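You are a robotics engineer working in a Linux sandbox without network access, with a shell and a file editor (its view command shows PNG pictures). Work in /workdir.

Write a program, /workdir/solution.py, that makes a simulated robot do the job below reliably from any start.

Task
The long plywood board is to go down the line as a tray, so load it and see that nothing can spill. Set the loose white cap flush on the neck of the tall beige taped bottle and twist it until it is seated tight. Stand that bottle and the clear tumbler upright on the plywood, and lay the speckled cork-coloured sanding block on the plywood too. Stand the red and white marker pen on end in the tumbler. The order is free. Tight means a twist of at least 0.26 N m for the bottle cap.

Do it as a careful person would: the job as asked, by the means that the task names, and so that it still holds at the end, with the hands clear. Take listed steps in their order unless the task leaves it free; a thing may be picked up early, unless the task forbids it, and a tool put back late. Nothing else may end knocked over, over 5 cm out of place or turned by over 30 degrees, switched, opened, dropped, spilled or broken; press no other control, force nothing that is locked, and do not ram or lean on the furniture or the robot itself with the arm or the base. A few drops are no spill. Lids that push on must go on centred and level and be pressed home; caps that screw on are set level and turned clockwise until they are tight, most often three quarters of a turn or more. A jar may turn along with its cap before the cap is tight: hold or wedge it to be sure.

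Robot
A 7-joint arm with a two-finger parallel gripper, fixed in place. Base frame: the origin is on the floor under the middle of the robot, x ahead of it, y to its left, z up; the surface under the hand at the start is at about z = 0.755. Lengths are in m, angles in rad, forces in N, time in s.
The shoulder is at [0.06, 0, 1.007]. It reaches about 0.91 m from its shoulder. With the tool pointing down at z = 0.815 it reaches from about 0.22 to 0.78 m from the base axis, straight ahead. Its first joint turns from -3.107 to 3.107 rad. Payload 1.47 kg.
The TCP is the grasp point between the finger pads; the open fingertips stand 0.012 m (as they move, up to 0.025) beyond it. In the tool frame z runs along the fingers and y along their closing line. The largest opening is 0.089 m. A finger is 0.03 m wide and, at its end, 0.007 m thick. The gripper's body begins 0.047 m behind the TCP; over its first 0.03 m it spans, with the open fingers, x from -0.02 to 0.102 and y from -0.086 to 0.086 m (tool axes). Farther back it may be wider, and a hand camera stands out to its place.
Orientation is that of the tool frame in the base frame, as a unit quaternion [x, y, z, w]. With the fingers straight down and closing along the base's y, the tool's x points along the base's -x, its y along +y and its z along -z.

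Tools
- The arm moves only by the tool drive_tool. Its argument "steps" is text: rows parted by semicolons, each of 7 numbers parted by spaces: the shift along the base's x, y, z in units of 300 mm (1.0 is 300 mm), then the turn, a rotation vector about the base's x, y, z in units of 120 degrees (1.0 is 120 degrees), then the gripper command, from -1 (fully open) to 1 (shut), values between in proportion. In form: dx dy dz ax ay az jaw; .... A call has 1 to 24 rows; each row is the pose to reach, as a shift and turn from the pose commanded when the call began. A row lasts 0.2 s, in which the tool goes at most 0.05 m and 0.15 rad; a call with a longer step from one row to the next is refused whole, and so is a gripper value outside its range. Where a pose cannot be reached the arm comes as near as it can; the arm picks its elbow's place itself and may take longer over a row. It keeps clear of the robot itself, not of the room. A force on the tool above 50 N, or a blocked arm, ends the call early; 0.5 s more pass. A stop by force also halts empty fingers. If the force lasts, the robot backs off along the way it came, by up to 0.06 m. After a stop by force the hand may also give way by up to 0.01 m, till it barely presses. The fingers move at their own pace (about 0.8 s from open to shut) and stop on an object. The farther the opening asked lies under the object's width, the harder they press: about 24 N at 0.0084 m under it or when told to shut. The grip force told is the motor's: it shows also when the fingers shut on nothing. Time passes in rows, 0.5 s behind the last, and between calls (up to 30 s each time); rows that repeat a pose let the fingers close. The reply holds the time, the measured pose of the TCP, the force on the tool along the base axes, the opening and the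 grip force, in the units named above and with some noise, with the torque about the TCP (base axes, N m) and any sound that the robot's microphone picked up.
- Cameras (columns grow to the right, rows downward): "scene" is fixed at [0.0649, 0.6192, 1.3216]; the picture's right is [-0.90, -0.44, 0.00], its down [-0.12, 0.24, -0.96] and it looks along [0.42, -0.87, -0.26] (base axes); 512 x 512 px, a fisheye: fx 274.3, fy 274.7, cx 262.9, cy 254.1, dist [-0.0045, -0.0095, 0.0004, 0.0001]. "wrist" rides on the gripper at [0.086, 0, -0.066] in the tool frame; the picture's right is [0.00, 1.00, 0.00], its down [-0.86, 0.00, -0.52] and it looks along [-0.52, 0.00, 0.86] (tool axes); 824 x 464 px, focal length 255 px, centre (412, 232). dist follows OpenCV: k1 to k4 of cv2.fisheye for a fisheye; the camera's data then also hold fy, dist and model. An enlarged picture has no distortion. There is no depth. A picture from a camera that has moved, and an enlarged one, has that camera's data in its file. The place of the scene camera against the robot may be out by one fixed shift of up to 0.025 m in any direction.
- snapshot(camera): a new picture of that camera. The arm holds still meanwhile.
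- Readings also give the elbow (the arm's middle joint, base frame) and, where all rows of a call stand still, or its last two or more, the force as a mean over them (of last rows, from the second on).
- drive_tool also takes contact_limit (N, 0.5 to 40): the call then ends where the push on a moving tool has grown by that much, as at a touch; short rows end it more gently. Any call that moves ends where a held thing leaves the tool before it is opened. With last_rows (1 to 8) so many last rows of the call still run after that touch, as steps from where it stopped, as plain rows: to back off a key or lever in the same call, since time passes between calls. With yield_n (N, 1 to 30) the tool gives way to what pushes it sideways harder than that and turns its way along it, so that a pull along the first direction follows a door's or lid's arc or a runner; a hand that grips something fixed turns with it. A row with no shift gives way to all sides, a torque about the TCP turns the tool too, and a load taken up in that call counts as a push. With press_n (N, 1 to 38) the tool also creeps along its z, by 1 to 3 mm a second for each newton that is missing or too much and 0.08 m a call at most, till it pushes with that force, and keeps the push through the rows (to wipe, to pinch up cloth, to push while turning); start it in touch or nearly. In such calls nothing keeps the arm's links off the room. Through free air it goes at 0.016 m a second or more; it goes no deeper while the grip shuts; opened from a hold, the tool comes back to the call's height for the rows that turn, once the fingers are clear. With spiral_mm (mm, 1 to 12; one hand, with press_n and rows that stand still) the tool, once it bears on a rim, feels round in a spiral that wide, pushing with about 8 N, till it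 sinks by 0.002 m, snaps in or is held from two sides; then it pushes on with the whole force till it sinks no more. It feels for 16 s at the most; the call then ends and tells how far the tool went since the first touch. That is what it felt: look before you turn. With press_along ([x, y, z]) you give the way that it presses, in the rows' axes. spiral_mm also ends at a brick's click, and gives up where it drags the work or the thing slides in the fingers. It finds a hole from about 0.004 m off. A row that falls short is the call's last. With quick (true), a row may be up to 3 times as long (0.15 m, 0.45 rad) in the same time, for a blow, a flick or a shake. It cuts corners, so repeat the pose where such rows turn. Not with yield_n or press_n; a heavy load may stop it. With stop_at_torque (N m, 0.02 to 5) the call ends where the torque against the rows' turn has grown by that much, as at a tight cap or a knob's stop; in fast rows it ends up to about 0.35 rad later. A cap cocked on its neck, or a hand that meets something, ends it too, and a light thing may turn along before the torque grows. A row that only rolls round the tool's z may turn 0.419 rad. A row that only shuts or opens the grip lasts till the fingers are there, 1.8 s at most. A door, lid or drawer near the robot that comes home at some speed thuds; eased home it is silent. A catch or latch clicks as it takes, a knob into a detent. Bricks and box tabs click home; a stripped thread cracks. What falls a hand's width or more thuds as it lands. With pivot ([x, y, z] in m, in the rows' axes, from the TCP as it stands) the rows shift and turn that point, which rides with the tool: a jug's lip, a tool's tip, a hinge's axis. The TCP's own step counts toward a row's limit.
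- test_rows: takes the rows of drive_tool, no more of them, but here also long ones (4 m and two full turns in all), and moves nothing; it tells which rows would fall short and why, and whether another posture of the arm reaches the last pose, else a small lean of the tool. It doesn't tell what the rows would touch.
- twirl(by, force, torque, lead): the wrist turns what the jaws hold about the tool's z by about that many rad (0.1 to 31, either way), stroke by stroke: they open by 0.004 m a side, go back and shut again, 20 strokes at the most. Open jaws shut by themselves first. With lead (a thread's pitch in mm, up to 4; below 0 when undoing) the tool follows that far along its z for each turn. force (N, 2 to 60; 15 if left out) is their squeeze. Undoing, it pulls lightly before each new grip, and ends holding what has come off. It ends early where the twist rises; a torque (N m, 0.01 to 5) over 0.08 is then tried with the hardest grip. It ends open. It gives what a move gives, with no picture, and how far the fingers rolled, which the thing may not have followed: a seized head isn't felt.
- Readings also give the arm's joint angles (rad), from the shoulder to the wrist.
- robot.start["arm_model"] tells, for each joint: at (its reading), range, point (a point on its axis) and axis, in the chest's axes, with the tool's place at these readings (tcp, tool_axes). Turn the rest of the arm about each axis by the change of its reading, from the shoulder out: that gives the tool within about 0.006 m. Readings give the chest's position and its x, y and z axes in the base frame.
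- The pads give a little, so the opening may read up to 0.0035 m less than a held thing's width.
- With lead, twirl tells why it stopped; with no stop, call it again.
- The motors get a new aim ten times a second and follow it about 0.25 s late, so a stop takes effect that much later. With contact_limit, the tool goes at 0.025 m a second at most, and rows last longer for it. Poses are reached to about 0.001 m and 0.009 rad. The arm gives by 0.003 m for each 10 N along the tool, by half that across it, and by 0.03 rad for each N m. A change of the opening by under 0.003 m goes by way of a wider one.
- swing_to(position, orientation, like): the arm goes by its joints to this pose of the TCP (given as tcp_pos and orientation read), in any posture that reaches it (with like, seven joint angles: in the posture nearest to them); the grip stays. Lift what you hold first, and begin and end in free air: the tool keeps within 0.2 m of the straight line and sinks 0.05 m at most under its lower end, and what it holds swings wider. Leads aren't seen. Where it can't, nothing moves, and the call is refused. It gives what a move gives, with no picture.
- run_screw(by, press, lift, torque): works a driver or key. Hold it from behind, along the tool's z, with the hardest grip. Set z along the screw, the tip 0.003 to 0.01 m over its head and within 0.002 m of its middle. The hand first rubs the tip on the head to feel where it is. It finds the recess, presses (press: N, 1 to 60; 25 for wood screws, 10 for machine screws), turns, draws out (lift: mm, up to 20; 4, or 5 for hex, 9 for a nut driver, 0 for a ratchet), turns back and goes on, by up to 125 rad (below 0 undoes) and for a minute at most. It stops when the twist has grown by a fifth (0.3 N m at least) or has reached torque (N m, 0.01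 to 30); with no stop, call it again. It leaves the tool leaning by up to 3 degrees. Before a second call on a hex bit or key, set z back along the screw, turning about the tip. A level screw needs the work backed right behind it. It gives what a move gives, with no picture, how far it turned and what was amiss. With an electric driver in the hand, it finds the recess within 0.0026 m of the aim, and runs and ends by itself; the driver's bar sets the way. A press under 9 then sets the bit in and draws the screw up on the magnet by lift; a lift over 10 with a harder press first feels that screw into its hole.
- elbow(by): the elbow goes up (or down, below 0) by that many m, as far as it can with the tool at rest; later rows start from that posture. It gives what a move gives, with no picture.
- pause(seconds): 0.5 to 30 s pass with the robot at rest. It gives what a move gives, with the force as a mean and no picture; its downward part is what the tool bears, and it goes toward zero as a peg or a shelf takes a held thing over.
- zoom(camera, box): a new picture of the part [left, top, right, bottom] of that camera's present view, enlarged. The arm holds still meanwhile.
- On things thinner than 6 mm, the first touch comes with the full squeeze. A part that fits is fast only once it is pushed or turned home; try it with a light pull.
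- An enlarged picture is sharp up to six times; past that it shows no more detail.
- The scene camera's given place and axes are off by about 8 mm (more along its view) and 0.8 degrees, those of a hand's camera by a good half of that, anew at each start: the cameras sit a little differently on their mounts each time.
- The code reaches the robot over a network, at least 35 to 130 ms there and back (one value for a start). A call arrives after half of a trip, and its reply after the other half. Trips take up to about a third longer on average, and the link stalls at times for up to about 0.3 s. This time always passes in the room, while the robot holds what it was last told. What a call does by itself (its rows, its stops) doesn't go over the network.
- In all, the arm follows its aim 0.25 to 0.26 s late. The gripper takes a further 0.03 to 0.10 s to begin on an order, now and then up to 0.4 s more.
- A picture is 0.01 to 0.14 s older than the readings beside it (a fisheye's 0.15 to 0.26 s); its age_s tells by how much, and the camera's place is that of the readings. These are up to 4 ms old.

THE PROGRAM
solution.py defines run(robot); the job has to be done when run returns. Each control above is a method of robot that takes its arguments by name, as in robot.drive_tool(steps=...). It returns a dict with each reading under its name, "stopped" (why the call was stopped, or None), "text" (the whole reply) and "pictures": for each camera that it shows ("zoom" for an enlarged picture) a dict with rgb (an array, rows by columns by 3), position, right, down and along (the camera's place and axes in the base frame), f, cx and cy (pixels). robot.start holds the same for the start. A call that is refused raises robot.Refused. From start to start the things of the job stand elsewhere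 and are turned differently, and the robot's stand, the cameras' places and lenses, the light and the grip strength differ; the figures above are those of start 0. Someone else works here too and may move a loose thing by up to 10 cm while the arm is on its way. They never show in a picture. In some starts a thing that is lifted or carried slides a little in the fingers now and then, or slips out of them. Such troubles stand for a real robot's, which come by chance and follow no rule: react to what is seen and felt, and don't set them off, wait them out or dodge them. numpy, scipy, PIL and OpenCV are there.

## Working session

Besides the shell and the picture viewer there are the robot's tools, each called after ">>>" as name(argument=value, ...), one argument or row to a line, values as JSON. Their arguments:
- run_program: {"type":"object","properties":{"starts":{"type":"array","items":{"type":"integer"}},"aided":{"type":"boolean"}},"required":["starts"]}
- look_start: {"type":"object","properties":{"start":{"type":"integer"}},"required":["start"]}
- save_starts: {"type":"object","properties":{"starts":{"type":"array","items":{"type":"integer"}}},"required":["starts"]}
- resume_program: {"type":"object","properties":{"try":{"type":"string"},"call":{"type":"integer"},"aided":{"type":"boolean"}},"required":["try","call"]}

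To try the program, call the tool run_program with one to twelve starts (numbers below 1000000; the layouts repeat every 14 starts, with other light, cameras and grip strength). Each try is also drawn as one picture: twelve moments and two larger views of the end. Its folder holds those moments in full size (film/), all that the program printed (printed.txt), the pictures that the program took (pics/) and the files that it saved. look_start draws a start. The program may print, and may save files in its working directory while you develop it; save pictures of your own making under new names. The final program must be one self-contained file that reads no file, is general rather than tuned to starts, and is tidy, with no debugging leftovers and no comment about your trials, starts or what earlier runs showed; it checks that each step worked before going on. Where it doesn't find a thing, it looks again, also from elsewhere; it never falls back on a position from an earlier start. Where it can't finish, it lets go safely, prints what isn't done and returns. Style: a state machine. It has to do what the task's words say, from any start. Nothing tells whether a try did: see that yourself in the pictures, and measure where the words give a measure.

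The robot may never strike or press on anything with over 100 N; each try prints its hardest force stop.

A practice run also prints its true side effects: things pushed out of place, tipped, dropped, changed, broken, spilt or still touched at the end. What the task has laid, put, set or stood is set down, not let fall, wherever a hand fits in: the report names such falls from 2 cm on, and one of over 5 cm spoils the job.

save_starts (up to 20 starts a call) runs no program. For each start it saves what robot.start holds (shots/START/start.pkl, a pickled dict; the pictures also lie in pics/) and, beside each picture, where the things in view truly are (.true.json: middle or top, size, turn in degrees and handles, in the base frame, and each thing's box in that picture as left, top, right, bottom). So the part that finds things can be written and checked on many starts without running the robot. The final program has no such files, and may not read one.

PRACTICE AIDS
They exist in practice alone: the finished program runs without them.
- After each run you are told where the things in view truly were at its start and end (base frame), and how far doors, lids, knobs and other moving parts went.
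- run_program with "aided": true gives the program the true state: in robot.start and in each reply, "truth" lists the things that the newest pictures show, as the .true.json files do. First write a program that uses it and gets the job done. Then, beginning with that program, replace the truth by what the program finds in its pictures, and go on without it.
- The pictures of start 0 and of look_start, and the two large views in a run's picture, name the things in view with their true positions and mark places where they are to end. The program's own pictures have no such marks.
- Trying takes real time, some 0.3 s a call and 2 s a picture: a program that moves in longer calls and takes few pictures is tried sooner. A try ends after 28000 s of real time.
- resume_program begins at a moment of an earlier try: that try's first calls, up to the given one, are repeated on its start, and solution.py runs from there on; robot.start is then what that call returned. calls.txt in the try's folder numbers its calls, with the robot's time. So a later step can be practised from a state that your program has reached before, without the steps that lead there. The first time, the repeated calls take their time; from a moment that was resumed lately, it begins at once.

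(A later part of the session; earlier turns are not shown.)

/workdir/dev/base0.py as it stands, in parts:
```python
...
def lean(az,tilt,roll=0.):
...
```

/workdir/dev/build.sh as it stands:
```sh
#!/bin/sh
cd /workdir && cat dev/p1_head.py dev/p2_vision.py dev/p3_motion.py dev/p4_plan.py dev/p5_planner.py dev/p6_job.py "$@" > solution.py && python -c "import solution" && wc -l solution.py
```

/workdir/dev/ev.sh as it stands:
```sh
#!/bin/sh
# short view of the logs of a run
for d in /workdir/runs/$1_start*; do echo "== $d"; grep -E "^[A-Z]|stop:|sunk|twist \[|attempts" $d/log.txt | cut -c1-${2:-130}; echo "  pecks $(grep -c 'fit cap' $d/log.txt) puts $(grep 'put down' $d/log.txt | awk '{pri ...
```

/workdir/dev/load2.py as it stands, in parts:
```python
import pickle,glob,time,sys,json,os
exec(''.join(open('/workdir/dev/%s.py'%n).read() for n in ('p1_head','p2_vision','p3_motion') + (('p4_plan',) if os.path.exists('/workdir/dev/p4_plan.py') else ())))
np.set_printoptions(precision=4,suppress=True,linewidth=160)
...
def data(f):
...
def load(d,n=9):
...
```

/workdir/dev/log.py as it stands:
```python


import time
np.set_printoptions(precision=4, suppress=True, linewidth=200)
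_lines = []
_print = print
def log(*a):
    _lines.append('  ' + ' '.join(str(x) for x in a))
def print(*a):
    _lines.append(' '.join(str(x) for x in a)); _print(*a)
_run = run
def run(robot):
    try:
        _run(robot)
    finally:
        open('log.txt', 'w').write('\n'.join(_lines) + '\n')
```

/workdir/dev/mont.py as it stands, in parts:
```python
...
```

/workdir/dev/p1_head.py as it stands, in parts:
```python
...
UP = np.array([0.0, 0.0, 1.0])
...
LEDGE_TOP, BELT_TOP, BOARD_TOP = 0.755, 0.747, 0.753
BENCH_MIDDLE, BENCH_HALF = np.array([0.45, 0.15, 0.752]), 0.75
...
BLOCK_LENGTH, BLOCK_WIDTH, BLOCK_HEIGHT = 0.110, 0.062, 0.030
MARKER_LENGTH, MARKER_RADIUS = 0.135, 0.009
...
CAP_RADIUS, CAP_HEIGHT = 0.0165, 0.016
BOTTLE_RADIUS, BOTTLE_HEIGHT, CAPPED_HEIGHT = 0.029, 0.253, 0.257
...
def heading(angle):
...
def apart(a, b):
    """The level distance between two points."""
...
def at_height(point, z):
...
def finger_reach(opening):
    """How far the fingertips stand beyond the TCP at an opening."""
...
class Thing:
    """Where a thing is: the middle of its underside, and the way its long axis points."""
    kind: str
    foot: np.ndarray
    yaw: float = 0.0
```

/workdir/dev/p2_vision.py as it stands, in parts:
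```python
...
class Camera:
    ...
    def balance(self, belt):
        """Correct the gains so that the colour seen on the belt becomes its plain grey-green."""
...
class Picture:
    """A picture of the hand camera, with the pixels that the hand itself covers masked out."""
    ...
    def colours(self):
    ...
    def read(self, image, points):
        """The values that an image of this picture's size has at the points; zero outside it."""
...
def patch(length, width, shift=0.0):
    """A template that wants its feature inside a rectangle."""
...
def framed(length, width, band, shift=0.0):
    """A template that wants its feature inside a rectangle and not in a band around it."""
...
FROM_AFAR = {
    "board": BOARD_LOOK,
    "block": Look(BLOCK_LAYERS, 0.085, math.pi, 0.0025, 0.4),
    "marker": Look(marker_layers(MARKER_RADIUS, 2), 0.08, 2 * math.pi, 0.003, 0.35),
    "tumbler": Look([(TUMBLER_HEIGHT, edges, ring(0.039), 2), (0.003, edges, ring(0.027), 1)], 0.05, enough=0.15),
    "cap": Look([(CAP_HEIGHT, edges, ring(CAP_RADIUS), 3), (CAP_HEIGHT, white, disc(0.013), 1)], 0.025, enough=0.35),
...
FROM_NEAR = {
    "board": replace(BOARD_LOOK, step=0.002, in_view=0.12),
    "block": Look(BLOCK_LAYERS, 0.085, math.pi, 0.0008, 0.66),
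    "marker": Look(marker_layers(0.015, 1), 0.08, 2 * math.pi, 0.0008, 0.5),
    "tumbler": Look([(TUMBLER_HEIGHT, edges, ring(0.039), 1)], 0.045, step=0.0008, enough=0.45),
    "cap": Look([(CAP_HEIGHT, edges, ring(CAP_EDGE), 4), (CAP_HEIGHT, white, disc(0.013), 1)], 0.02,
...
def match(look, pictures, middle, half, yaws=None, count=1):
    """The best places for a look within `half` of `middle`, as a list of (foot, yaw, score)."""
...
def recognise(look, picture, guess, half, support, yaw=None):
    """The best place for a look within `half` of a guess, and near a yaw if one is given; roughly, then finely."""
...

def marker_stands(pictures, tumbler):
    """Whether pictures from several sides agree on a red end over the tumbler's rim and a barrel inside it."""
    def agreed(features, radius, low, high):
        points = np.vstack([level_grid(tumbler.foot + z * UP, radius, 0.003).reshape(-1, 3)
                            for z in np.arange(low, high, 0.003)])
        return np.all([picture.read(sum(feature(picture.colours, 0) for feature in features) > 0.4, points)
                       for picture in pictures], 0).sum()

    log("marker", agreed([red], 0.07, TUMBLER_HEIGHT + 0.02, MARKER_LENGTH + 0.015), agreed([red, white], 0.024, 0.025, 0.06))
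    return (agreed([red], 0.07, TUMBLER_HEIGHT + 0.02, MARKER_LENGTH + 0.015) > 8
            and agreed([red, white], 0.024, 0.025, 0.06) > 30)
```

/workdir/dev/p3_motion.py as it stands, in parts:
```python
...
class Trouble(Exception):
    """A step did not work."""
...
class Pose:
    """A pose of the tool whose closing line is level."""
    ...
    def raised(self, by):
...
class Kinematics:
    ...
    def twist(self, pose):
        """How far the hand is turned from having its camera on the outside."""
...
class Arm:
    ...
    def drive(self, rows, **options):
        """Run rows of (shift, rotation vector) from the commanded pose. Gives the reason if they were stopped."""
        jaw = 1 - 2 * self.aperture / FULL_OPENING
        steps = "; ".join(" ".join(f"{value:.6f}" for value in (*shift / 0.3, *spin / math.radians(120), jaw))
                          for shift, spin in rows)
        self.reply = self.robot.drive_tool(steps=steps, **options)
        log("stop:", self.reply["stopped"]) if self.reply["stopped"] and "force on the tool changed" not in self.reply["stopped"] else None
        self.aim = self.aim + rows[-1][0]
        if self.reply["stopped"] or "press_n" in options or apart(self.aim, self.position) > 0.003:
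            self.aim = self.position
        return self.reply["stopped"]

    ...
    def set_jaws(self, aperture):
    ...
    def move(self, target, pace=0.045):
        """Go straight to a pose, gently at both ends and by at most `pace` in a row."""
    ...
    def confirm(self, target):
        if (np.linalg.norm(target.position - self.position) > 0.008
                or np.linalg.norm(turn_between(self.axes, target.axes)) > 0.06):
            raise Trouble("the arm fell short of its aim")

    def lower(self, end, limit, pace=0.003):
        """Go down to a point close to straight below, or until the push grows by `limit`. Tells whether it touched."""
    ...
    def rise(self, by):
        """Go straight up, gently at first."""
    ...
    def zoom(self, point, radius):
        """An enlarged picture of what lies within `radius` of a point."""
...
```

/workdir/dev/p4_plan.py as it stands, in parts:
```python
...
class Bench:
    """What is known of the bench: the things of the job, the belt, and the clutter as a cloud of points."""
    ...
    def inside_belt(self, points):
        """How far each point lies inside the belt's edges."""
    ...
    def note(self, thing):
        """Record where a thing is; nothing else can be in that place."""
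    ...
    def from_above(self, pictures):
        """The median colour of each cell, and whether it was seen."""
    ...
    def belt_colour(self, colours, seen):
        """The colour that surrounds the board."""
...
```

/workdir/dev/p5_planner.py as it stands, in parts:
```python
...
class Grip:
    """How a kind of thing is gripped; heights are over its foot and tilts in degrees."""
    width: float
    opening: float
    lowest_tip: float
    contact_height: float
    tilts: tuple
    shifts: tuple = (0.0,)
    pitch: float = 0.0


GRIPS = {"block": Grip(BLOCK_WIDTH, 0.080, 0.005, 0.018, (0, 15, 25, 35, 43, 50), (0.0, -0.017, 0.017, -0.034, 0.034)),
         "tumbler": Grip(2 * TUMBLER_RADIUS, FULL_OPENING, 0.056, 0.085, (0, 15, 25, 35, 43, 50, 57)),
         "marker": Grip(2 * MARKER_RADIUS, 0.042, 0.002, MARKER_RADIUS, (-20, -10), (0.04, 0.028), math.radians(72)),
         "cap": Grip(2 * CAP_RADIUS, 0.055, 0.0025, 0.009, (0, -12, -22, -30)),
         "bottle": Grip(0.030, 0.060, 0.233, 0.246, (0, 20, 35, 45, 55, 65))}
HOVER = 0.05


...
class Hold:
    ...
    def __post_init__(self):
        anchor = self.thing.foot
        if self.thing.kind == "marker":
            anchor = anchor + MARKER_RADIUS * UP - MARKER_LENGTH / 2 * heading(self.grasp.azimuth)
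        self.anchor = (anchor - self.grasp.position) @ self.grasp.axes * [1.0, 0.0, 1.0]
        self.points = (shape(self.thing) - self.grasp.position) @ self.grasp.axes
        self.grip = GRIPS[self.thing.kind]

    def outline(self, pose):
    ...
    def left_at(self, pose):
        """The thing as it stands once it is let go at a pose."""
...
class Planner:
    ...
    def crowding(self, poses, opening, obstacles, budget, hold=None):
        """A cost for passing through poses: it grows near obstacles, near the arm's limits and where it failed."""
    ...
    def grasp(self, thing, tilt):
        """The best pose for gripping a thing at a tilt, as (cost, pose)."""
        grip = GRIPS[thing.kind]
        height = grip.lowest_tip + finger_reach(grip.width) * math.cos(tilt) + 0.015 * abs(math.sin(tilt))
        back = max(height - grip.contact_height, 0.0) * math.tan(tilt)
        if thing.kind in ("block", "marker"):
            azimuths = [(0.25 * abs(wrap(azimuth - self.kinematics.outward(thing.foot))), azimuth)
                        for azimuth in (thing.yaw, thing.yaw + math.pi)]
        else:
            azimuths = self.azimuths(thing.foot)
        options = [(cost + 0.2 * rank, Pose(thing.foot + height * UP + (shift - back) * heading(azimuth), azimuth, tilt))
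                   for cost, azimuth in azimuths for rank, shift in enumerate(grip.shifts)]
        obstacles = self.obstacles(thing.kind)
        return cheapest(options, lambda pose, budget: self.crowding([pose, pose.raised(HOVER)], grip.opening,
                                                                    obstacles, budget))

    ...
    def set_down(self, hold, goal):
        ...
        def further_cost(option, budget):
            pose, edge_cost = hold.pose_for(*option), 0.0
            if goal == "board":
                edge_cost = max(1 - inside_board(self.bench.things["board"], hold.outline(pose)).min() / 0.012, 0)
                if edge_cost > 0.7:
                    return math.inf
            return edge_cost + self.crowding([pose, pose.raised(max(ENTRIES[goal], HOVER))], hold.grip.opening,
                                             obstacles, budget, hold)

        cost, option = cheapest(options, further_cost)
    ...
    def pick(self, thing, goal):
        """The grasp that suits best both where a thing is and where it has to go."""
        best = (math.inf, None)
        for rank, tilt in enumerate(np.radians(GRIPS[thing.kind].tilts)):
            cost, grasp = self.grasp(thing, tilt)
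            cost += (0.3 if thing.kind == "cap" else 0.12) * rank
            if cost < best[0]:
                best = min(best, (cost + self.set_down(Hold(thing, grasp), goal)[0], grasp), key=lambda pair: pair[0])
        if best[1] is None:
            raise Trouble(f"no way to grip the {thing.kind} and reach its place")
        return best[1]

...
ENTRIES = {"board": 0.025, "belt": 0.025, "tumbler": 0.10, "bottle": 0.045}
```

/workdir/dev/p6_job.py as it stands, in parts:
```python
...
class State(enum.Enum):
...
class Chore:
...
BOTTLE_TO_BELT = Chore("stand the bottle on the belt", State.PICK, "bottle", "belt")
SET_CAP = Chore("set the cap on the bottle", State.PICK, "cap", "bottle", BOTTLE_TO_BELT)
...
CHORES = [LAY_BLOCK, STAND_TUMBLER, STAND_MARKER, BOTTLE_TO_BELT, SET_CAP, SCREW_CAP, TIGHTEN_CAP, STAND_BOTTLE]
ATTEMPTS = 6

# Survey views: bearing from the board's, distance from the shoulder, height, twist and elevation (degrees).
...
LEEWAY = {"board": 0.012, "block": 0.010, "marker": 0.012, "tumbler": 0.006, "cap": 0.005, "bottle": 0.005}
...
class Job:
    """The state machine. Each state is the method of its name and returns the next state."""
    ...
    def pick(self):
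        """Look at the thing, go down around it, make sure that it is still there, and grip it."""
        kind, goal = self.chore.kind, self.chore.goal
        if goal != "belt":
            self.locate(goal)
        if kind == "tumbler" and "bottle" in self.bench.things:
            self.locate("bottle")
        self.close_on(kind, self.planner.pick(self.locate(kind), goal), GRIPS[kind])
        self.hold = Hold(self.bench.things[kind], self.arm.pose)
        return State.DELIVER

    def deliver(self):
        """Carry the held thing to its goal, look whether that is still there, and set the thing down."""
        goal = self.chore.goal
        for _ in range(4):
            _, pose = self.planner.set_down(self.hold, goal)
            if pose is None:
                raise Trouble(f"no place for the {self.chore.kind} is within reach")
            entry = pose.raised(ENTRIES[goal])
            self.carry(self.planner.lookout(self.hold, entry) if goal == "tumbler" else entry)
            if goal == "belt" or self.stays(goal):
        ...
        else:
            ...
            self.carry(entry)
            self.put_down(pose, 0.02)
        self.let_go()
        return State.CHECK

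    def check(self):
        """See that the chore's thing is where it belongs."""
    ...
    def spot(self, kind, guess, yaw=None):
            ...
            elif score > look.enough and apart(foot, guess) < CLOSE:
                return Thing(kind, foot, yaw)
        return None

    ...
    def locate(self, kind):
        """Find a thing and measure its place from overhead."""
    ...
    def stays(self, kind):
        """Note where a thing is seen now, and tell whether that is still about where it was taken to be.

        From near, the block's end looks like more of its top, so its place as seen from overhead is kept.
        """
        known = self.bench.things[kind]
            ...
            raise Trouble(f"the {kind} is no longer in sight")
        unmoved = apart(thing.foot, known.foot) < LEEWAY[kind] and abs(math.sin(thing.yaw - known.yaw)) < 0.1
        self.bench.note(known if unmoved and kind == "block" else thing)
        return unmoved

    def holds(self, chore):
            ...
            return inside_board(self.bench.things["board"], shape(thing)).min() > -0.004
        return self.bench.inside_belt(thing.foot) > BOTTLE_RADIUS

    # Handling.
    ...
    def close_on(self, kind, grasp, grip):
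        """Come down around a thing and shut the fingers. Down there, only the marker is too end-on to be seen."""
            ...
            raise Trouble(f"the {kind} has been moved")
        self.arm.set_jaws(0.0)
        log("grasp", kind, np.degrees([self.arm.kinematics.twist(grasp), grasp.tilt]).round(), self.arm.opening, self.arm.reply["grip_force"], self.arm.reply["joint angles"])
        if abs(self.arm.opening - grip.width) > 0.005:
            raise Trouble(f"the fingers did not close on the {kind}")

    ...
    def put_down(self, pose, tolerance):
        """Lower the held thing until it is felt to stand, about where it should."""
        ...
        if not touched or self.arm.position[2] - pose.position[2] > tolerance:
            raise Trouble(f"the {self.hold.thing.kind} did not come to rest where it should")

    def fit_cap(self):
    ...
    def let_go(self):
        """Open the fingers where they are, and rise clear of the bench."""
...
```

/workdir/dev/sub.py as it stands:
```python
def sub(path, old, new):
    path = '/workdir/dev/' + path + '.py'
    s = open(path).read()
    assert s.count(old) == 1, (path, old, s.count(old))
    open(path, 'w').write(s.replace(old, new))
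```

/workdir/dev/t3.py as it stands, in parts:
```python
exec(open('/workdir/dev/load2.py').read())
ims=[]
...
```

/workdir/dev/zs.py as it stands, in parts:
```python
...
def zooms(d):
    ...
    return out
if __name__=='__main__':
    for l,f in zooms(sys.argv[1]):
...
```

```bash
cd /workdir; dev/ev.sh 026 150; echo; tail -22 runs/026_start39/log.txt | cut -c1-200
```

```text
== /workdir/runs/026_start37
PICK: the marker has been moved
  sunk 0.0026 None 0.03
  twist [ 0.7  0.8 36.8] [-0.07, 0.02, 0.27]
  twist [ 0.6  0.3 36.6] [-0.12, 0.0, 0.39]
  stop: stopped in row 4: the held thing left the tool; the commanded pose is now the measured one
The cap took a twist of 0.39 N m.
  attempts [1, 1, 2, 1, 1, 1, 1, 1] cpu 82
  pecks 1 puts 0.1 0.3 -5.6 0.1 0.0 
== /workdir/runs/026_start38
PICK: the block is no longer in sight
PICK: the block is no longer in sight
PICK: the block is no longer in sight
PICK: the block is no longer in sight
  stop: stopped in row 22: the torque grew by the amount asked; the commanded pose is now the measured one
  sunk 0.0026 stopped in row 22: the torque grew by the amount asked; the commanded pose is now the measured one 0.01
  twist [ 2.9 -0.1 35.8] [-0.07, 0.03, 0.26]
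  twist [ 0.8 -0.8 36.2] [-0.07, 0.0, 0.23]
  stop: stopped in row 6: the held thing left the tool; the commanded pose is now the measured one
TIGHTEN: the cap did not come tight
  stop: stopped in row 11: the torque grew by the amount asked; the commanded pose is now the measured one
  sunk 0.0001 stopped in row 11: the torque grew by the amount asked; the commanded pose is now the measured one -0.08
  twist [ 1.4 -0.3 36.1] [-0.12, -0.01, 0.34]
  twist [ 2.5 -2.  36. ] [-0.17, 0.04, 0.32]
  stop: stopped in row 7: the held thing left the tool; the commanded pose is now the measured one
The cap took a twist of 0.34 N m.
  attempts [5, 1, 1, 1, 1, 2, 2, 1] cpu 103
  pecks 1 puts 0.0 8.8 2.8 0.0 -0.1 
== /workdir/runs/026_start39
DELIVER: the arm fell short of its aim
RECOVER: row 1 steps farther than a row can; nothing moved
  attempts [1, 1, 0, 0, 0, 0, 0, 0] cpu 39
Not done: stand the tumbler on the board.
Not done: stand the marker in the tumbler.
Not done: stand the bottle on the belt.
Not done: set the cap on the bottle.
Not done: screw the cap down.
Not done: twist the cap tight.
Not done: stand the bottle on the board.
  pecks 0 puts 8.0 1.7 
== /workdir/runs/026_start40
  sunk 0.0027 None 0.14
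  twist [-1.6  0.7 39.2] [0.0, 0.08, 0.33]
  twist [-1.3 -0.9 38.6] [-0.08, 0.12, 0.39]
  stop: stopped in row 5: the held thing left the tool; the commanded pose is now the measured one
The cap took a twist of 0.39 N m.
  attempts [1, 1, 1, 1, 1, 1, 1, 1] cpu 74
  pecks 1 puts 0.4 0.2 -2.9 -0.1 -0.2 
== /workdir/runs/026_start41
  sunk 0.0031 None 0.09
  twist [ 1.   1.  36.3] [-0.07, -0.07, 0.26]
  twist [ 2.2  2.  35.5] [-0.07, -0.05, 0.23]
  stop: stopped in row 5: the held thing left the tool; the commanded pose is now the measured one
TIGHTEN: the cap did not come tight
  stop: stopped in row 8: the torque grew by the amount asked; the commanded pose is now the measured one
  sunk 0.0 stopped in row 8: the torque grew by the amount asked; the commanded pose is now the measured one 0.0
  twist [ 0.4  0.5 37.4] [-0.04, -0.01, 0.35]
  twist [ 3.1  1.1 36.1] [-0.16, -0.06, 0.27]
  stop: stopped in row 6: the held thing left the tool; the commanded pose is now the measured one
The cap took a twist of 0.35 N m.
  attempts [1, 1, 1, 1, 1, 2, 2, 1] cpu 68
  pecks 1 puts -0.1 0.0 -1.1 0.4 0.0 
== /workdir/runs/026_start42
  sunk 0.0026 None 0.05
  twist [ 1.8 -0.3 36.5] [-0.07, -0.01, 0.23]
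  twist [ 1.  -1.1 37.8] [-0.18, 0.02, 0.39]
  stop: stopped in row 4: the held thing left the tool; the commanded pose is now the measured one
The cap took a twist of 0.39 N m.
  attempts [1, 1, 1, 1, 1, 1, 1, 1] cpu 68
  pecks 1 puts 0.2 0.4 -2.5 0.0 0.0 
== /workdir/runs/026_start43
DELIVER: the tumbler did not come to rest where it should
DELIVER: the cap slipped out of the fingers
DELIVER: the cap did not go onto the neck
DELIVER: the cap did not go onto the neck
DELIVER: the cap did not go onto the neck
DELIVER: the cap did not go onto the neck
DELIVER: the cap did not go onto the neck
  attempts [1, 2, 1, 1, 6, 0, 0, 1] cpu 86
Not done: set the cap on the bottle.
Not done: screw the cap down.
Not done: twist the cap tight.
  pecks 80 puts 0.0 27.1 25.3 4.1 -2.4 0.5 -1.0 0.6 0.1 0.6 0.0 0.2 
== /workdir/runs/026_start44
PICK: the tumbler is no longer in sight
  stop: stopped in row 15: the held thing left the tool; the commanded pose is now the measured one
DELIVER: a move was stopped: stopped in row 15: the held thing left the tool; the commanded pose is now the measured one
DELIVER: the cap did not go onto the neck
DELIVER: the cap did not go onto the neck
DELIVER: the cap did not go onto the neck
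DELIVER: the cap did not go onto the neck
DELIVER: the cap did not go onto the neck
  attempts [1, 2, 1, 1, 6, 0, 0, 1] cpu 101
Not done: set the cap on the bottle.
Not done: screw the cap down.
Not done: twist the cap tight.
  pecks 80 puts -0.1 0.1 3.0 -0.1 0.3 0.1 -2.2 0.0 -2.4 0.2 

  spot bottle [ 0.3741 -0.2355  0.755 ] yaw 0 score 0.82 off 0.7 0.012
  swing refused [-0.3867 -1.6263 -0.0001  2.6161 -0.0001  1.609  -0.    ] [-0.641, -0.852, -0.005, 2.482, -0.003, 0.969, -0.003]
  spot tumbler [ 0.2286 -0.0681  0.755 ] yaw 0 score 0.88 off 1.9 0.012
  spot tumbler [ 0.2289 -0.0682  0.755 ] yaw 0 score 0.87 off 0.4 0.012
  spot tumbler [ 0.2304 -0.0684  0.755 ] yaw 0 score 0.82 off 1.5 0.012
  grasp tumbler [-138.   43.] 0.0794 28.2 [-0.152, -0.122, 0.11, 2.677, -0.271, 1.306, 2.904]
  route [([0.229, -0.068, 0.871], -2.4), ([0.748, 0.099, 0.871], 0.0), ([0.748, 0.099, 0.854], 0.0)]
   [0.428, 0.808, -0.607, 1.456, -1.887, -0.438, 2.11]
  spot board [0.7468 0.0984 0.753 ] yaw 89 score 0.98 off 0.5 0.012
  route [([0.748, 0.099, 0.854], 0.0)]
   [0.426, 0.81, -0.606, 1.456, -1.885, -0.438, 2.11]
  put down True 1.7 [ 0.6 -0.5 -2. ] 0.0789
DELIVER: the arm fell short of its aim
RECOVER: row 1 steps farther than a row can; nothing moved
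  attempts [1, 1, 0, 0, 0, 0, 0, 0] cpu 39
Not done: stand the tumbler on the board.
Not done: stand the marker in the tumbler.
Not done: stand the bottle on the belt.
Not done: set the cap on the bottle.
Not done: screw the cap down.
Not done: twist the cap tight.
Not done: stand the bottle on the board.
```

```bash
cd /workdir && for s in 43 44; do echo == $s; grep -n -B8 -A22 -m1 -E "cap slipped|held thing left" runs/026_start$s/log.txt | cut -c1-190; done; grep -B6 -A8 "did not come to rest" runs/026_start43/log.txt | cut -c1-190
```

```text
== 43
70-  spot bottle [0.6202 0.2613 0.747 ] yaw 0 score 0.88 off 0.1 0.012
71-  spot cap [0.4627 0.1716 0.755 ] yaw 0 score 0.92 off 0.8 0.012
72-  gauge [-0.4 -0.1 -0.6] 0.92
73-  spot cap [0.463 0.172 0.755] yaw 0 score 0.94 off 0.5 0.012
74-  gauge [-0.7 -0.3 -0.7] 0.85
75-  spot cap [0.4632 0.1723 0.755 ] yaw 0 score 0.88 off 0.3 0.012
76-  grasp cap [0. 0.] 0.0323 24.9 [0.377, 0.227, 0.028, 2.365, -0.012, 0.55, 0.01]
77-  route [([0.463, 0.173, 1.063], -0.0), ([0.62, 0.261, 1.063], 0.0), ([0.62, 0.261, 1.063], 0.0)]
78:DELIVER: the cap slipped out of the fingers
79-  spot bottle [0.6205 0.2612 0.747 ] yaw 0 score 0.88 off 0.3 0.012
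80-  spot cap [0.4477 0.1946 0.755 ] yaw 0 score 0.85 off 26.3 0.012
81-  spot cap [0.4478 0.1946 0.755 ] yaw 0 score 0.86 off 26.3 0.12
82-  spot cap [0.4477 0.1946 0.755 ] yaw 0 score 0.87 off 0.1 0.012
83-  spot cap [0.4476 0.1948 0.755 ] yaw 0 score 0.86 off 0.3 0.012
84-  gauge [0.6 0.3 1.1] 0.94
85-  spot cap [0.4485 0.1957 0.755 ] yaw 0 score 0.79 off 1.3 0.012
86-  gauge [0.8 0.4 0.9] 0.87
87-  spot cap [0.4488 0.1955 0.755 ] yaw 0 score 0.68 off 0.3 0.012
88-  grasp cap [0. 0.] 0.0327 24.4 [0.414, 0.215, 0.051, 2.381, -0.016, 0.545, 0.003]
89-  route [([0.448, 0.195, 1.064], 0.0), ([0.62, 0.261, 1.064], 0.0), ([0.62, 0.261, 1.064], 0.0)]
90-   [0.435, 0.56, 0.005, 0.993, -0.007, 1.585, -0.002]
91-  gauge [0.4 0.3 0.9] 0.87
92-  spot bottle [0.6208 0.2619 0.747 ] yaw 0 score 0.82 off 0.8 0.012
93-  fit cap True [0. 0. 0.] [ 0.  -0.1  9.2]
94-  fit cap True [0.8 0.5 0. ] [0.9 0.8 9.1]
95-  fit cap True [-1.  -0.2  0. ] [-1.2 -0.5  9. ]
96-  fit cap True [-0.5  0.8  0. ] [-0.6  0.8  9.1]
97-  fit cap True [ 1.  -0.5  0. ] [ 0.5 -0.3  9. ]
98-  fit cap True [2.  0.2 0. ] [2.2 0.2 9.1]
99-  fit cap True [-0.5 -1.5  0. ] [-0.6 -1.4  8.9]
100-  fit cap True [-2.3  0.   0. ] [-1.9  0.4  9. ]
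== 44
61-  spot bottle [0.5989 0.3397 0.747 ] yaw 0 score 0.88 off 0.1 0.012
62-  spot cap [0.4994 0.208  0.755 ] yaw 0 score 0.91 off 1.0 0.012
63-  gauge [-1.1 -0.5 -1.3] 0.92
64-  spot cap [0.4995 0.2079 0.755 ] yaw 0 score 0.93 off 0.1 0.012
65-  gauge [-1.2 -0.6 -0.8] 0.81
66-  spot cap [0.4994 0.208  0.755 ] yaw 0 score 0.85 off 0.1 0.012
67-  grasp cap [  0. -12.] 0.0326 27.6 [0.421, 0.469, 0.024, 1.937, -0.014, 0.941, 0.017]
68-  route [([0.503, 0.21, 1.066], -0.0), ([0.599, 0.336, 1.066], -2.0), ([0.599, 0.336, 1.066], -2.0)]
69:  stop: stopped in row 15: the held thing left the tool; the commanded pose is now the measured one
70-DELIVER: a move was stopped: stopped in row 15: the held thing left the tool; the commanded pose is now the measured one
71-  spot bottle [0.599  0.3396 0.747 ] yaw 0 score 0.88 off 0.1 0.012
72-  spot cap [0.4849 0.2082 0.755 ] yaw 0 score 0.21 off 13.7 0.012
73-  spot cap [0.5694 0.2314 0.755 ] yaw 0 score 0.74 off 74.5 0.12
74-  spot cap [0.5679 0.2311 0.755 ] yaw 0 score 0.82 off 1.5 0.012
75-  spot cap [0.5695 0.2318 0.755 ] yaw 0 score 0.80 off 1.8 0.012
76-  gauge [ 0.2 -0.3  0.4] 0.9
77-  spot cap [0.5724 0.2324 0.755 ] yaw 0 score 0.72 off 2.9 0.012
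78-  gauge [ 0.   0.1 -0.1] 0.85
79-  spot cap [0.5725 0.2325 0.755 ] yaw 0 score 0.65 off 0.1 0.012
80-  grasp cap [-68. -12.] 0.0321 27.4 [0.363, 0.606, -0.009, 1.731, 0.246, 0.911, 0.972]
81-  route [([0.575, 0.229, 1.067], -1.2), ([0.6, 0.335, 1.067], -2.0), ([0.6, 0.335, 1.067], -2.0)]
82-   [0.518, 0.538, -0.058, 1.054, 0.227, 1.484, 1.897]
83-  gauge [-0.   0.1 -0.1] 0.88
84-  spot bottle [0.599  0.3403 0.747 ] yaw 0 score 0.79 off 0.6 0.012
85-  fit cap True [0. 0. 0.] [-1.1  0.5  9. ]
86-  fit cap True [ 0.2 -0.2  0. ] [ 0.5 -0.4  8.8]
87-  fit cap True [0.  0.5 0. ] [0.7 0.  9. ]
88-  fit cap True [0.  1.2 0. ] [-0.2  1.6  9. ]
89-  fit cap True [-0.5 -1.   0. ] [-0.4 -1.4  9.1]
90-  fit cap True [-0.2  0.2  0. ] [-0.4  0.2  9. ]
91-  fit cap True [ 0.8 -2.   0. ] [ 0.5 -1.9  8.9]
  route [([0.407, 0.244, 0.852], -0.0), ([0.432, 0.529, 0.852], 0.0), ([0.432, 0.529, 0.85], 0.0)]
   [0.862, 0.721, 0.138, 1.349, -0.103, 1.079, 0.058]
  spot board [0.4318 0.5287 0.753 ] yaw 142 score 0.99 off 1.3 0.012
  route [([0.432, 0.529, 0.85], 0.0)]
   [0.862, 0.723, 0.138, 1.347, -0.103, 1.079, 0.058]
  put down True 27.1 [-0.4 -1.2  1.2] 0.0787
DELIVER: the tumbler did not come to rest where it should
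  route [([0.432, 0.529, 0.852], -0.0), ([0.407, 0.244, 0.852], -0.0), ([0.407, 0.244, 0.852], -0.0)]
   [0.578, 0.023, 0.038, 2.375, -0.005, 0.744, 0.007]
  put down True 25.3 [0.2 0.3 0.5] 0.0778
  spot board [0.4314 0.5275 0.753 ] yaw 142 score 0.98 off 1.3 0.012
  spot bottle [0.5251 0.0286 0.755 ] yaw 0 score 0.88 off 0.2 0.012
  spot tumbler [0.4226 0.227  0.755 ] yaw 0 score 0.09 off 23.8 0.012
  spot tumbler [0.4644 0.2895 0.755 ] yaw 0 score 0.78 off 74.7 0.12
  spot tumbler [0.465 0.29  0.755] yaw 0 score 0.85 off 0.7 0.012
```

```bash
cd /workdir && tail -8 runs/026_start39/calls.txt | tr '\n' '|'; ls runs/026_start39/film; A=$(python dev/zs.py runs/026_start43 "spot cap" | sed -n '1p;2p;3p;7p;8p;9p'); B=$(python dev/zs.py runs/026_start44 "spot cap" | sed -n '1p;7p;8p'); python dev/mont.py /tmp/m.png 3 420 $A $B; python dev/zs.py runs/026_start38 "spot block" 1 | head -14
```

```text
84 148.2 s zoom|85 149.8 s drive_tool|86 152.8 s drive_tool|87 154.2 s drive_tool|88 155.8 s drive_tool|89 157.9 s drive_tool|90 159.1 s drive_tool|91 160.3 s drive_tool|00_0s.png
01_13s.png
02_20s.png
03_53s.png
04_64s.png
05_81s.png
06_89s.png
07_102s.png
08_122s.png
09_140s.png
10_148s.png
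11_160s.png
runs/026_start38/pics/067_zoom.png spot block [0.5244 0.3925 0.755 ] yaw 79 score 0.97 off 3.5 0.012
runs/026_start38/pics/073_zoom.png spot block [0.5257 0.3994 0.755 ] yaw 79 score 0.75 off 7.1 0.012
runs/026_start38/pics/077_zoom.png spot block [0.5267 0.4129 0.755 ] yaw 80 score 0.57 off 20.6 0.012
runs/026_start38/pics/080_zoom.png spot block [0.5109 0.4301 0.755 ] yaw 13 score 0.61 off 40.0 0.12
runs/026_start38/pics/082_zoom.png spot block [0.511 0.43  0.755] yaw 13 score 0.61 off 0.1 0.012
runs/026_start38/pics/094_zoom.png spot block [0.5243 0.3923 0.755 ] yaw 79 score 0.97 off 0.2 0.012
runs/026_start38/pics/100_zoom.png spot block [0.5257 0.3994 0.755 ] yaw 79 score 0.74 off 7.2 0.012
runs/026_start38/pics/104_zoom.png spot block [0.5269 0.4121 0.755 ] yaw 80 score 0.58 off 19.9 0.012
runs/026_start38/pics/106_zoom.png spot block [0.5114 0.4287 0.755 ] yaw 13 score 0.62 off 38.6 0.12
runs/026_start38/pics/108_zoom.png spot block [0.5111 0.4292 0.755 ] yaw 12 score 0.62 off 0.6 0.012
runs/026_start38/pics/120_zoom.png spot block [0.5241 0.3923 0.755 ] yaw 79 score 0.97 off 0.2 0.012
runs/026_start38/pics/126_zoom.png spot block [0.5256 0.3992 0.755 ] yaw 79 score 0.74 off 7.1 0.012
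runs/026_start38/pics/130_zoom.png spot block [0.5271 0.4129 0.755 ] yaw 80 score 0.57 off 20.8 0.012
runs/026_start38/pics/132_zoom.png spot block [0.5484 0.425  0.755 ] yaw 157 score 0.62 off 40.8 0.12
```

View /tmp/m.png

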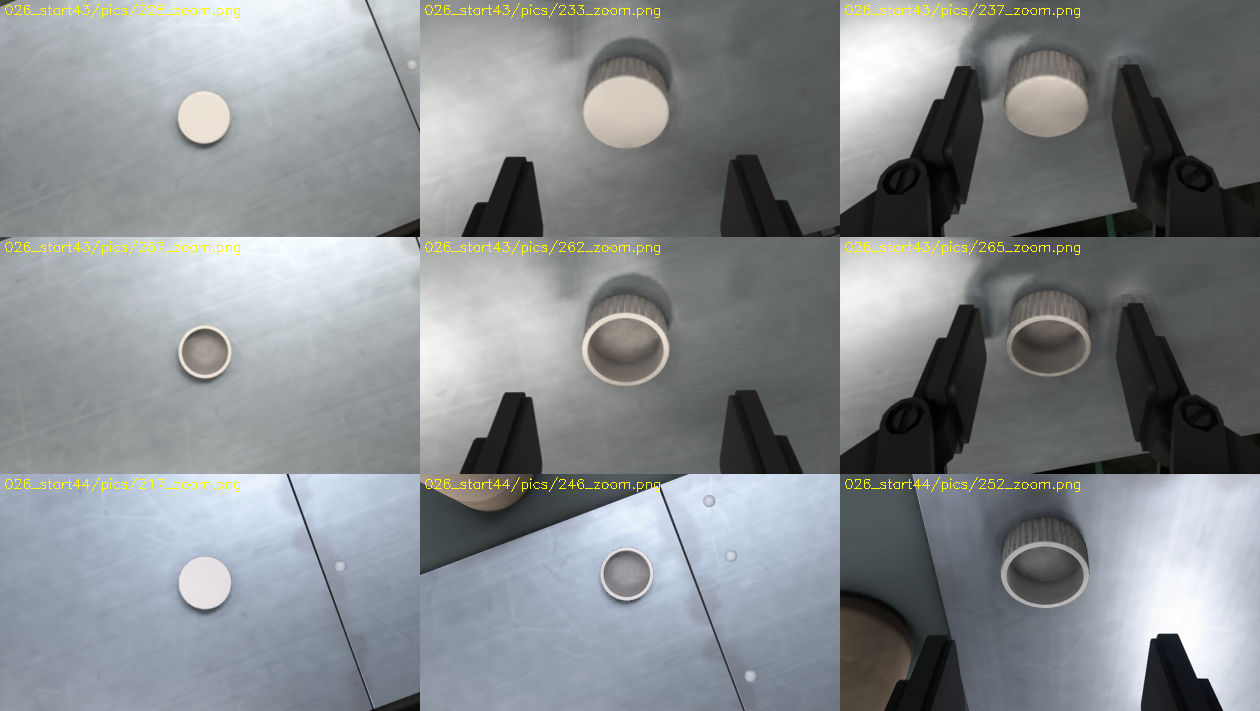

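```bash
cd /workdir && python dev/mont.py /tmp/m.png 3 420 runs/026_start38/pics/067_zoom.png runs/026_start38/pics/073_zoom.png runs/026_start38/pics/077_zoom.png runs/026_start39/film/10_148s.png runs/026_start39/film/11_160s.png; grep -m1 -B3 "grasp block" runs/026_start38/log.txt | cut -c1-120; grep -h "grasp block" runs/026*/log.txt | cut -c1-40; grep -B12 "has been moved" runs/026_start37/log.txt | cut -c1-120 | tail -6;  grep -B6 -A5 "no longer" runs/026_start44/log.txt | cut -c1-120
```

```text
  spot block [0.5244 0.392  0.755 ] yaw 79 score 0.97 off 0.2 0.012
  spot block [0.5244 0.3928 0.755 ] yaw 79 score 0.94 off 0.7 0.012
  spot block [0.524  0.3934 0.755 ] yaw 78 score 0.91 off 1.4 0.012
  grasp block [40. 25.] 0.062 27.3 [0.531, 0.518, 0.119, 2.005, 0.686, 0.377, -1.367]
  grasp block [74. 25.] 0.0623 21.0 [1.0
  grasp block [40. 25.] 0.062 27.3 [0.53
  grasp block [64.  0.] 0.0619 27.5 [0.5
  grasp block [66.  0.] 0.062 21.0 [0.53
  grasp block [69.  0.] 0.0623 25.5 [1.2
  grasp block [67. 25.] 0.0623 27.5 [1.1
  grasp block [71.  0.] 0.0622 24.5 [1.2
  grasp block [69. 25.] 0.0618 28.1 [1.0
  spot tumbler [0.4894 0.5394 0.753 ] yaw 0 score 0.93 off 0.2 0.012
  spot marker [0.1338 0.6009 0.755 ] yaw 147 score 0.88 off 2.8 0.012
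  spot marker [0.1338 0.5897 0.755 ] yaw 153 score 0.33 off 11.2 0.012
  spot marker [0.1429 0.57   0.755 ] yaw 174 score 0.55 off 32.3 0.12
  spot marker [0.1436 0.5714 0.755 ] yaw 175 score 0.55 off 1.6 0.012
PICK: the marker has been moved
  spot board [0.5784 0.6183 0.753 ] yaw 153 score 0.99 off 0.6 0.012
  spot bottle [0.5496 0.2767 0.755 ] yaw 0 score 0.88 off 1.3 0.012
  spot tumbler [0.3708 0.2828 0.755 ] yaw 0 score 0.93 off 1.2 0.012
  spot tumbler [0.3769 0.2813 0.755 ] yaw 0 score 0.11 off 6.3 0.012
  spot tumbler [0.3212 0.231  0.755 ] yaw 0 score 0.41 off 71.7 0.12
  spot tumbler [0.3214 0.231  0.755 ] yaw 0 score 0.43 off 0.2 0.012
PICK: the tumbler is no longer in sight
  spot board [0.578  0.6186 0.753 ] yaw 153 score 0.99 off 0.5 0.012
  spot bottle [0.5497 0.2768 0.755 ] yaw 0 score 0.88 off 0.2 0.012
  spot tumbler [0.3834 0.305  0.755 ] yaw 0 score 0.17 off 25.5 0.012
  spot tumbler [0.3997 0.2362 0.755 ] yaw 0 score 0.78 off 54.7 0.12
  spot tumbler [0.4004 0.236  0.755 ] yaw 0 score 0.92 off 0.8 0.012
```

View /tmp/m.png

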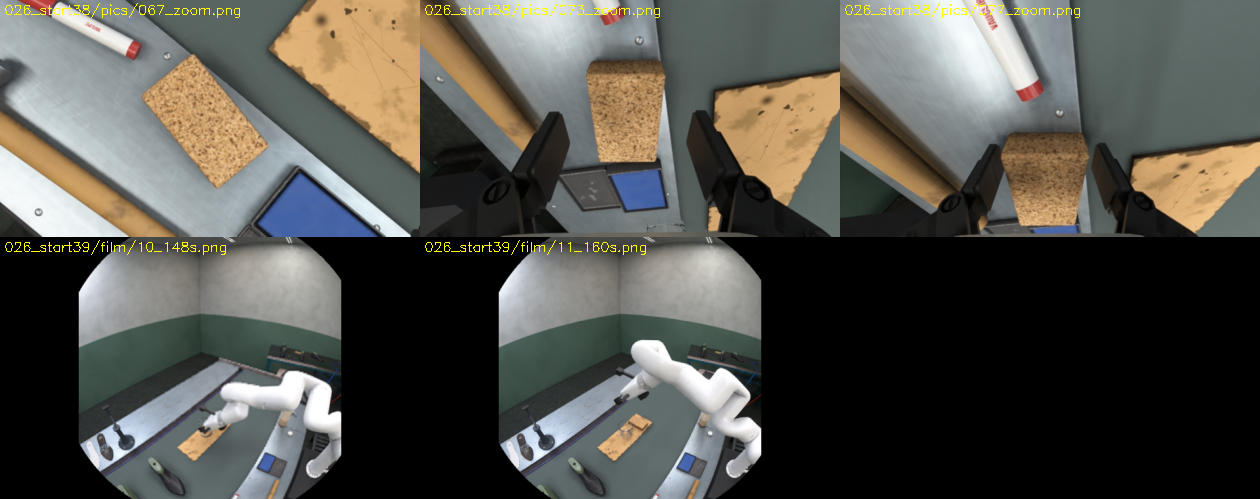

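```bash
cd /workdir && python - <<'E'
import sys; sys.path.insert(0,'dev')
from sub import sub
sub('p1_head', '''    """Where a thing is: the middle of its underside, and the way its long axis points."""
    kind: str
    foot: np.ndarray
    yaw: float = 0.0
''', '''    """Where a thing is: the middle of its underside, the way its long axis points, and if it is bottom up."""
    kind: str
    foot: np.ndarray
    yaw: float = 0.0
    upturned: bool = False

    @property
    def grip(self):
        return GRIPS["upturned " + self.kind if self.upturned else self.kind]
''')
sub('p2_vision', '''def marker_stands(''', '''def hollow_side_up(picture, cap):
    """Whether a cap shows a bright rim around a darker inside."""
    circle = np.array([heading(angle) for angle in np.linspace(0, 2 * math.pi, 36)])
    shade = picture.colours.mean(-1)
    rim, inside = (np.median(picture.read(shade, cap + CAP_HEIGHT * UP + radius * circle)) for radius in (0.015, 0.012))
    log("hollow", round(rim / inside, 2))
    return bool(rim > 1.15 * inside)


def marker_stands(''')
sub('p5_planner', '''    """How a kind of thing is gripped; heights are over its foot and tilts in degrees."""''',
'''    """How a kind of thing is gripped; heights are over its foot and tilts in degrees.

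    A thing that is turned by `pitch` on its way is set down on its `heel`: so far behind and above its foot.
    """''')
sub('p5_planner', '''    pitch: float = 0.0

''', '''    pitch: float = 0.0
    heel: tuple = (0.0, 0.0)

''')
sub('p5_planner', '''(0.04, 0.028), math.radians(72)),
''', '''(0.04, 0.028),
                        math.radians(72), (MARKER_LENGTH / 2, MARKER_RADIUS)),
         "upturned cap": Grip(2 * CAP_RADIUS, 0.055, 0.002, 0.009, (-20, -15), (0.0,),
                              math.radians(78), (CAP_RADIUS, 0.0)),
''')
sub('p5_planner', '''        anchor = self.thing.foot
        if self.thing.kind == "marker":
            anchor = anchor + MARKER_RADIUS * UP - MARKER_LENGTH / 2 * heading(self.grasp.azimuth)
''', '''        self.grip = self.thing.grip
        anchor = self.thing.foot - self.grip.heel[0] * heading(self.grasp.azimuth) + self.grip.heel[1] * UP
''')
sub('p5_planner', '''        self.grip = GRIPS[self.thing.kind]
''', '')
sub('p5_planner', 'grip = GRIPS[thing.kind]\n', 'grip = thing.grip\n')
sub('p5_planner', 'GRIPS[thing.kind].tilts', 'thing.grip.tilts')
sub('p5_planner', '''            return edge_cost + self.crowding([pose, pose.raised(max(ENTRIES[goal], HOVER))], hold.grip.opening,
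                                             obstacles, budget, hold)
''', '''            poses = [pose, pose.raised(max(ENTRIES[goal], HOVER))]
            if hold.thing.upturned:
                poses.append(replace(pose, tilt=hold.grasp.tilt))
            return edge_cost + self.crowding(poses, hold.grip.opening, obstacles, budget, hold)
''')
sub('p6_job', '''ATTEMPTS = 6
''', '''TURN_CAP = Chore("turn the cap over", State.PICK, "cap", "belt")
ATTEMPTS = 8
''')
sub('p6_job', '''        self.close_on(kind, self.planner.pick(self.locate(kind), goal), GRIPS[kind])
''', '''        thing = self.locate(kind)
        if thing.upturned:
            self.chore = TURN_CAP
        self.close_on(kind, self.planner.pick(thing, self.chore.goal), thing.grip)
''')
sub('p6_job', '''            self.put_down(pose, 0.02)
        self.let_go()
''', '''            self.put_down(pose, 0.02)
        if self.chore is TURN_CAP:
            self.tip_again()
        self.let_go()
''')
sub('p6_job', '''                return Thing(kind, foot, yaw)
''', '''                return Thing(kind, foot, yaw, kind == "cap" and hollow_side_up(picture, foot))
''')
sub('p6_job', '''        """Note where a thing is seen now, and tell whether that is still about where it was taken to be.

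        From near, the block's end looks like more of its top, so its place as seen from overhead is kept.
        """''', '''        """Note where a thing is seen now, and tell whether that is still about where it was taken to be."""''')
sub('p6_job', '''        unmoved = apart(thing.foot, known.foot) < LEEWAY[kind] and abs(math.sin(thing.yaw - known.yaw)) < 0.1
        self.bench.note(known if unmoved and kind == "block" else thing)
        return unmoved
''', '''        self.bench.note(replace(thing, upturned=known.upturned))
        return apart(thing.foot, known.foot) < LEEWAY[kind] and abs(math.sin(thing.yaw - known.yaw)) < 0.1
''')
sub('p6_job', '''        return self.bench.inside_belt(thing.foot) > BOTTLE_RADIUS
''', '''        return self.bench.inside_belt(thing.foot) > BOTTLE_RADIUS and not thing.upturned
''')
sub('p6_job', '''            raise Trouble(f"the {self.hold.thing.kind} did not come to rest where it should")
''', '''            raise Trouble(f"the {self.chore.kind} did not come to rest where it should")

    def tip_again(self):
        """The upturned cap now stands on its side. Grip it anew, leaning back, and tip it over onto its rim."""
        pose, grip = self.arm.pose, self.hold.grip
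        foot = self.hold.left_at(pose).foot - CAP_HEIGHT / 2 * heading(pose.azimuth)
        in_hand = np.array([-0.008, 0.0, finger_reach(grip.width) - 0.004])
        back, forth = (Pose(foot + CAP_RADIUS * UP - lean(pose.azimuth, tilt) @ in_hand, pose.azimuth, tilt)
                       for tilt in np.radians([-20, 50]))
        self.hold = None
        self.bench.note(Thing("cap", foot))
        self.arm.set_jaws(grip.width + 0.012)
        self.arm.rise(0.015)
        self.arm.move(back.raised(0.015))
        log("wheel", foot, self.arm.zoom(foot, 0.05).focal)
        self.arm.lower(back.position, 4.0)
        self.shut_on("cap", grip)
        self.arm.rise(0.02)
        self.arm.move(forth.raised(0.02))
        self.put_down(forth, 0.01)
''')
sub('p6_job', '''        self.arm.set_jaws(0.0)
        log("grasp", kind, np.degrees([self.arm.kinematics.twist(grasp), grasp.tilt]).round(), self.arm.opening, self.arm.reply["grip_force"], self.arm.reply["joint angles"])
''', '''        self.shut_on(kind, grip)

    def shut_on(self, kind, grip):
        self.arm.set_jaws(0.0)
        log("grasp", kind, np.degrees([self.arm.kinematics.twist(self.arm.pose), self.arm.pose.tilt]).round(), self.arm.opening, self.arm.reply["grip_force"], self.arm.reply["joint angles"])
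''')
sub('p3_motion', '''        if self.reply["stopped"] or "press_n" in options or apart(self.aim, self.position) > 0.003:
''', '''        if self.reply["stopped"] or "press_n" in options or np.linalg.norm(self.aim - self.position) > 0.004:
''')
sub('p3_motion', '''            raise Trouble("the arm fell short of its aim")
''', '''            log("short", target, self.position, self.reply["joint angles"], self.reply["text"][:300])
            raise Trouble("the arm fell short of its aim")
''')
E
cat > dev/t10.py <<'E'
exec(open('/workdir/dev/load2.py').read())
sys.path.insert(0,'/workdir/dev')
from zs import zooms
import re
def setup(d):
    cam,ps,_=load(d)
    b=Bench(); foot,yaw,_=match(FROM_AFAR['board'],ps,BENCH_MIDDLE,BENCH_HALF)[0]
    b.note(Thing('board',at_height(foot,BOARD_TOP),yaw)); cam.balance(b.belt_colour(*b.from_above(ps)))
    return cam
two=[(BLOCK_HEIGHT, cork, framed(BLOCK_LENGTH, BLOCK_WIDTH, 0.012), 1),(0.002, cork, framed(BLOCK_LENGTH, BLOCK_WIDTH, 0.012), 1),(BLOCK_HEIGHT, cork, patch(BLOCK_LENGTH, BLOCK_WIDTH), 1)]
if __name__=='__main__':
  for s in (37,38,40,41,43,44):
    d='/workdir/runs/026_start%d'%s; cam=setup(d); Z=zooms(d)
    B=[(l,f) for l,f in Z if 'spot block' in l]
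    ref=None
    for l,f in B[:3]+B[-1:]:
        foot=np.array(re.search(r'\[(.*?)\]',l).group(1).split(),float); yaw=math.radians(float(l.split('yaw')[1].split()[0]))
        if ref is None or f==B[-1][1]: ref=(foot,yaw)
        p=Picture(data(f),cam,.08)
        r=recognise(replace(FROM_NEAR['block'],layers=two),p,ref[0],.012,lambda x:ref[0][2],ref[1])
        print(s,'old',(1000*(foot-ref[0]))[:2].round(1),l.split('score')[1][:5],'new',(1000*(r[0]-ref[0]))[:2].round(1),round(r[2],2))
    out=[]
    log=lambda a,b:out.append(b)
    for l,f in Z:
        if 'spot cap' in l and float(l.split('score')[1][:5])>.5:
            hollow_side_up(Picture(data(f),cam,.05),np.array(re.search(r'\[(.*?)\]',l).group(1).split(),float))
    print([float(x) for x in out[:12]]); log=print
E
python dev/t10.py 2>&1 | grep -v True
```

```text
37 old [0. 0.]  0.98 new [-0. -0.] 0.94
37 old [-1.   0.6]  0.95 new [-1.1  0.7] 0.84
37 old [ 0.1 -0.6]  0.96 new [-0.4  0.1] 0.79
37 old [0. 0.]  0.81 new [-0.1 -3.3] 0.71
[1.0, 0.9900000095367432, 0.9700000286102295]
38 old [0. 0.]  0.97 new [-0.  -0.1] 0.93
38 old [1.3 6.9]  0.75 new [0.4 3.3] 0.66
38 old [ 2.3 20.4]  0.57 new [ 4.9 19.5] 0.45
38 old [0. 0.]  0.81 new [ 0.3 -0.1] 0.72
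[0.9900000095367432, 1.0099999904632568, 1.0]
40 old [0. 0.]  0.99 new [-0.1  0. ] 0.94
40 old [-1.   2.9]  0.95 new [-1.   2.7] 0.8
40 old [-1.9  5.7]  0.88 new [-2.5  4.3] 0.68
40 old [0. 0.]  0.82 new [0.9 0.1] 0.73
[1.0, 1.0099999904632568, 1.0199999809265137]
41 old [0. 0.]  0.97 new [0.1 0. ] 0.94
41 old [-1.8  1.4]  0.89 new [-1.6  1. ] 0.76
41 old [-4.5  4. ]  0.77 new [-4.6  0.7] 0.63
41 old [0. 0.]  0.84 new [-0.1 -0.8] 0.75
[1.0, 0.9900000095367432, 0.9300000071525574]
43 old [0. 0.]  0.97 new [-0.1  0. ] 0.94
43 old [-2.9  2. ]  0.89 new [-2.2  1.6] 0.77
43 old [-5.5  4.3]  0.76 new [-6.   1.8] 0.62
43 old [0. 0.]  0.81 new [-5.7 -7.7] 0.71
[0.9900000095367432, 1.0, 0.9399999976158142, 1.9500000476837158, 1.7400000095367432, 1.9600000381469727, 1.8600000143051147, 2.0999999046325684, 1.659999966621399, 1.909999966621399, 2.059999942779541, 1.6799999475479126]
44 old [0. 0.]  0.98 new [-0.   0.1] 0.94
44 old [-1.   0.9]  0.95 new [-1.5  1.5] 0.83
44 old [0.3 0.2]  0.95 new [-0.1  0.5] 0.79
44 old [0. 0.]  0.81 new [0.7 0.5] 0.72
[1.0, 0.9700000286102295, 0.9399999976158142, 0.8799999952316284, 0.7400000095367432, 0.8600000143051147, 2.2100000381469727, 2.200000047683716, 1.7999999523162842, 2.2300000190734863, 2.200000047683716, 0.8899999856948853]
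```

```bash
cd /workdir && for s in 37 38 40 41 42 43 44; do grep "spot block" runs/026_start$s/log.txt | tail -1; done; python - <<'E'
import sys; sys.path.insert(0,'dev')
from sub import sub
sub('p2_vision', 'rim > 1.15 * inside', 'rim > 1.3 * inside')
sub('p6_job', '''        """Note where a thing is seen now, and tell whether that is still about where it was taken to be."""''',
 '''        """Note where a thing is seen now, and tell whether that is still about where it was taken to be.

        From near, the block's end looks like more of its top, so its place as seen from overhead is kept.
        """''')
sub('p6_job', '''        self.bench.note(replace(thing, upturned=known.upturned))
        return apart(thing.foot, known.foot) < LEEWAY[kind] and abs(math.sin(thing.yaw - known.yaw)) < 0.1
''', '''        unmoved = apart(thing.foot, known.foot) < LEEWAY[kind] and abs(math.sin(thing.yaw - known.yaw)) < 0.1
        self.bench.note(known if unmoved and kind == "block" else replace(thing, upturned=known.upturned))
        return unmoved
''')
sub('p6_job', '"block": 0.010', '"block": 0.012')
sub('p6_job', 'Down there, only the marker is too end-on to be seen.', 'From down there, only round things can be told.')
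sub('p6_job', 'if kind != "marker" and not self.stays(kind):', 'if not FROM_NEAR[kind].period and not self.stays(kind):')
E
cat > dev/e25.py <<'E'

# turn the upright cap over, then let the program turn it back
CHORES[:] = [BOTTLE_TO_BELT, SET_CAP]
_h = hollow_side_up
_n = [0]
def hollow_side_up(picture, cap):
    return _h(picture, cap) or _n[0] == 0
_tip = Job.tip_again
def tip_again(self):
    _tip(self); _n[0] += 1
Job.tip_again = tip_again
E
dev/build.sh dev/log.py dev/e25.py
```

```text
  spot block [0.3922 0.5934 0.753 ] yaw 61 score 0.81 off 1.9 0.012
  spot block [0.6925 0.3187 0.753 ] yaw 2 score 0.81 off 0.5 0.012
  spot block [ 0.7176 -0.0867  0.753 ] yaw 162 score 0.82 off 0.4 0.012
  spot block [0.4952 0.5281 0.753 ] yaw 51 score 0.84 off 0.3 0.012
  spot block [0.7169 0.4639 0.753 ] yaw 57 score 0.85 off 2.5 0.012
  spot block [0.3454 0.5947 0.753 ] yaw 53 score 0.81 off 8.5 0.012
  spot block [0.4843 0.6739 0.753 ] yaw 59 score 0.81 off 2.2 0.012
1523 solution.py
```

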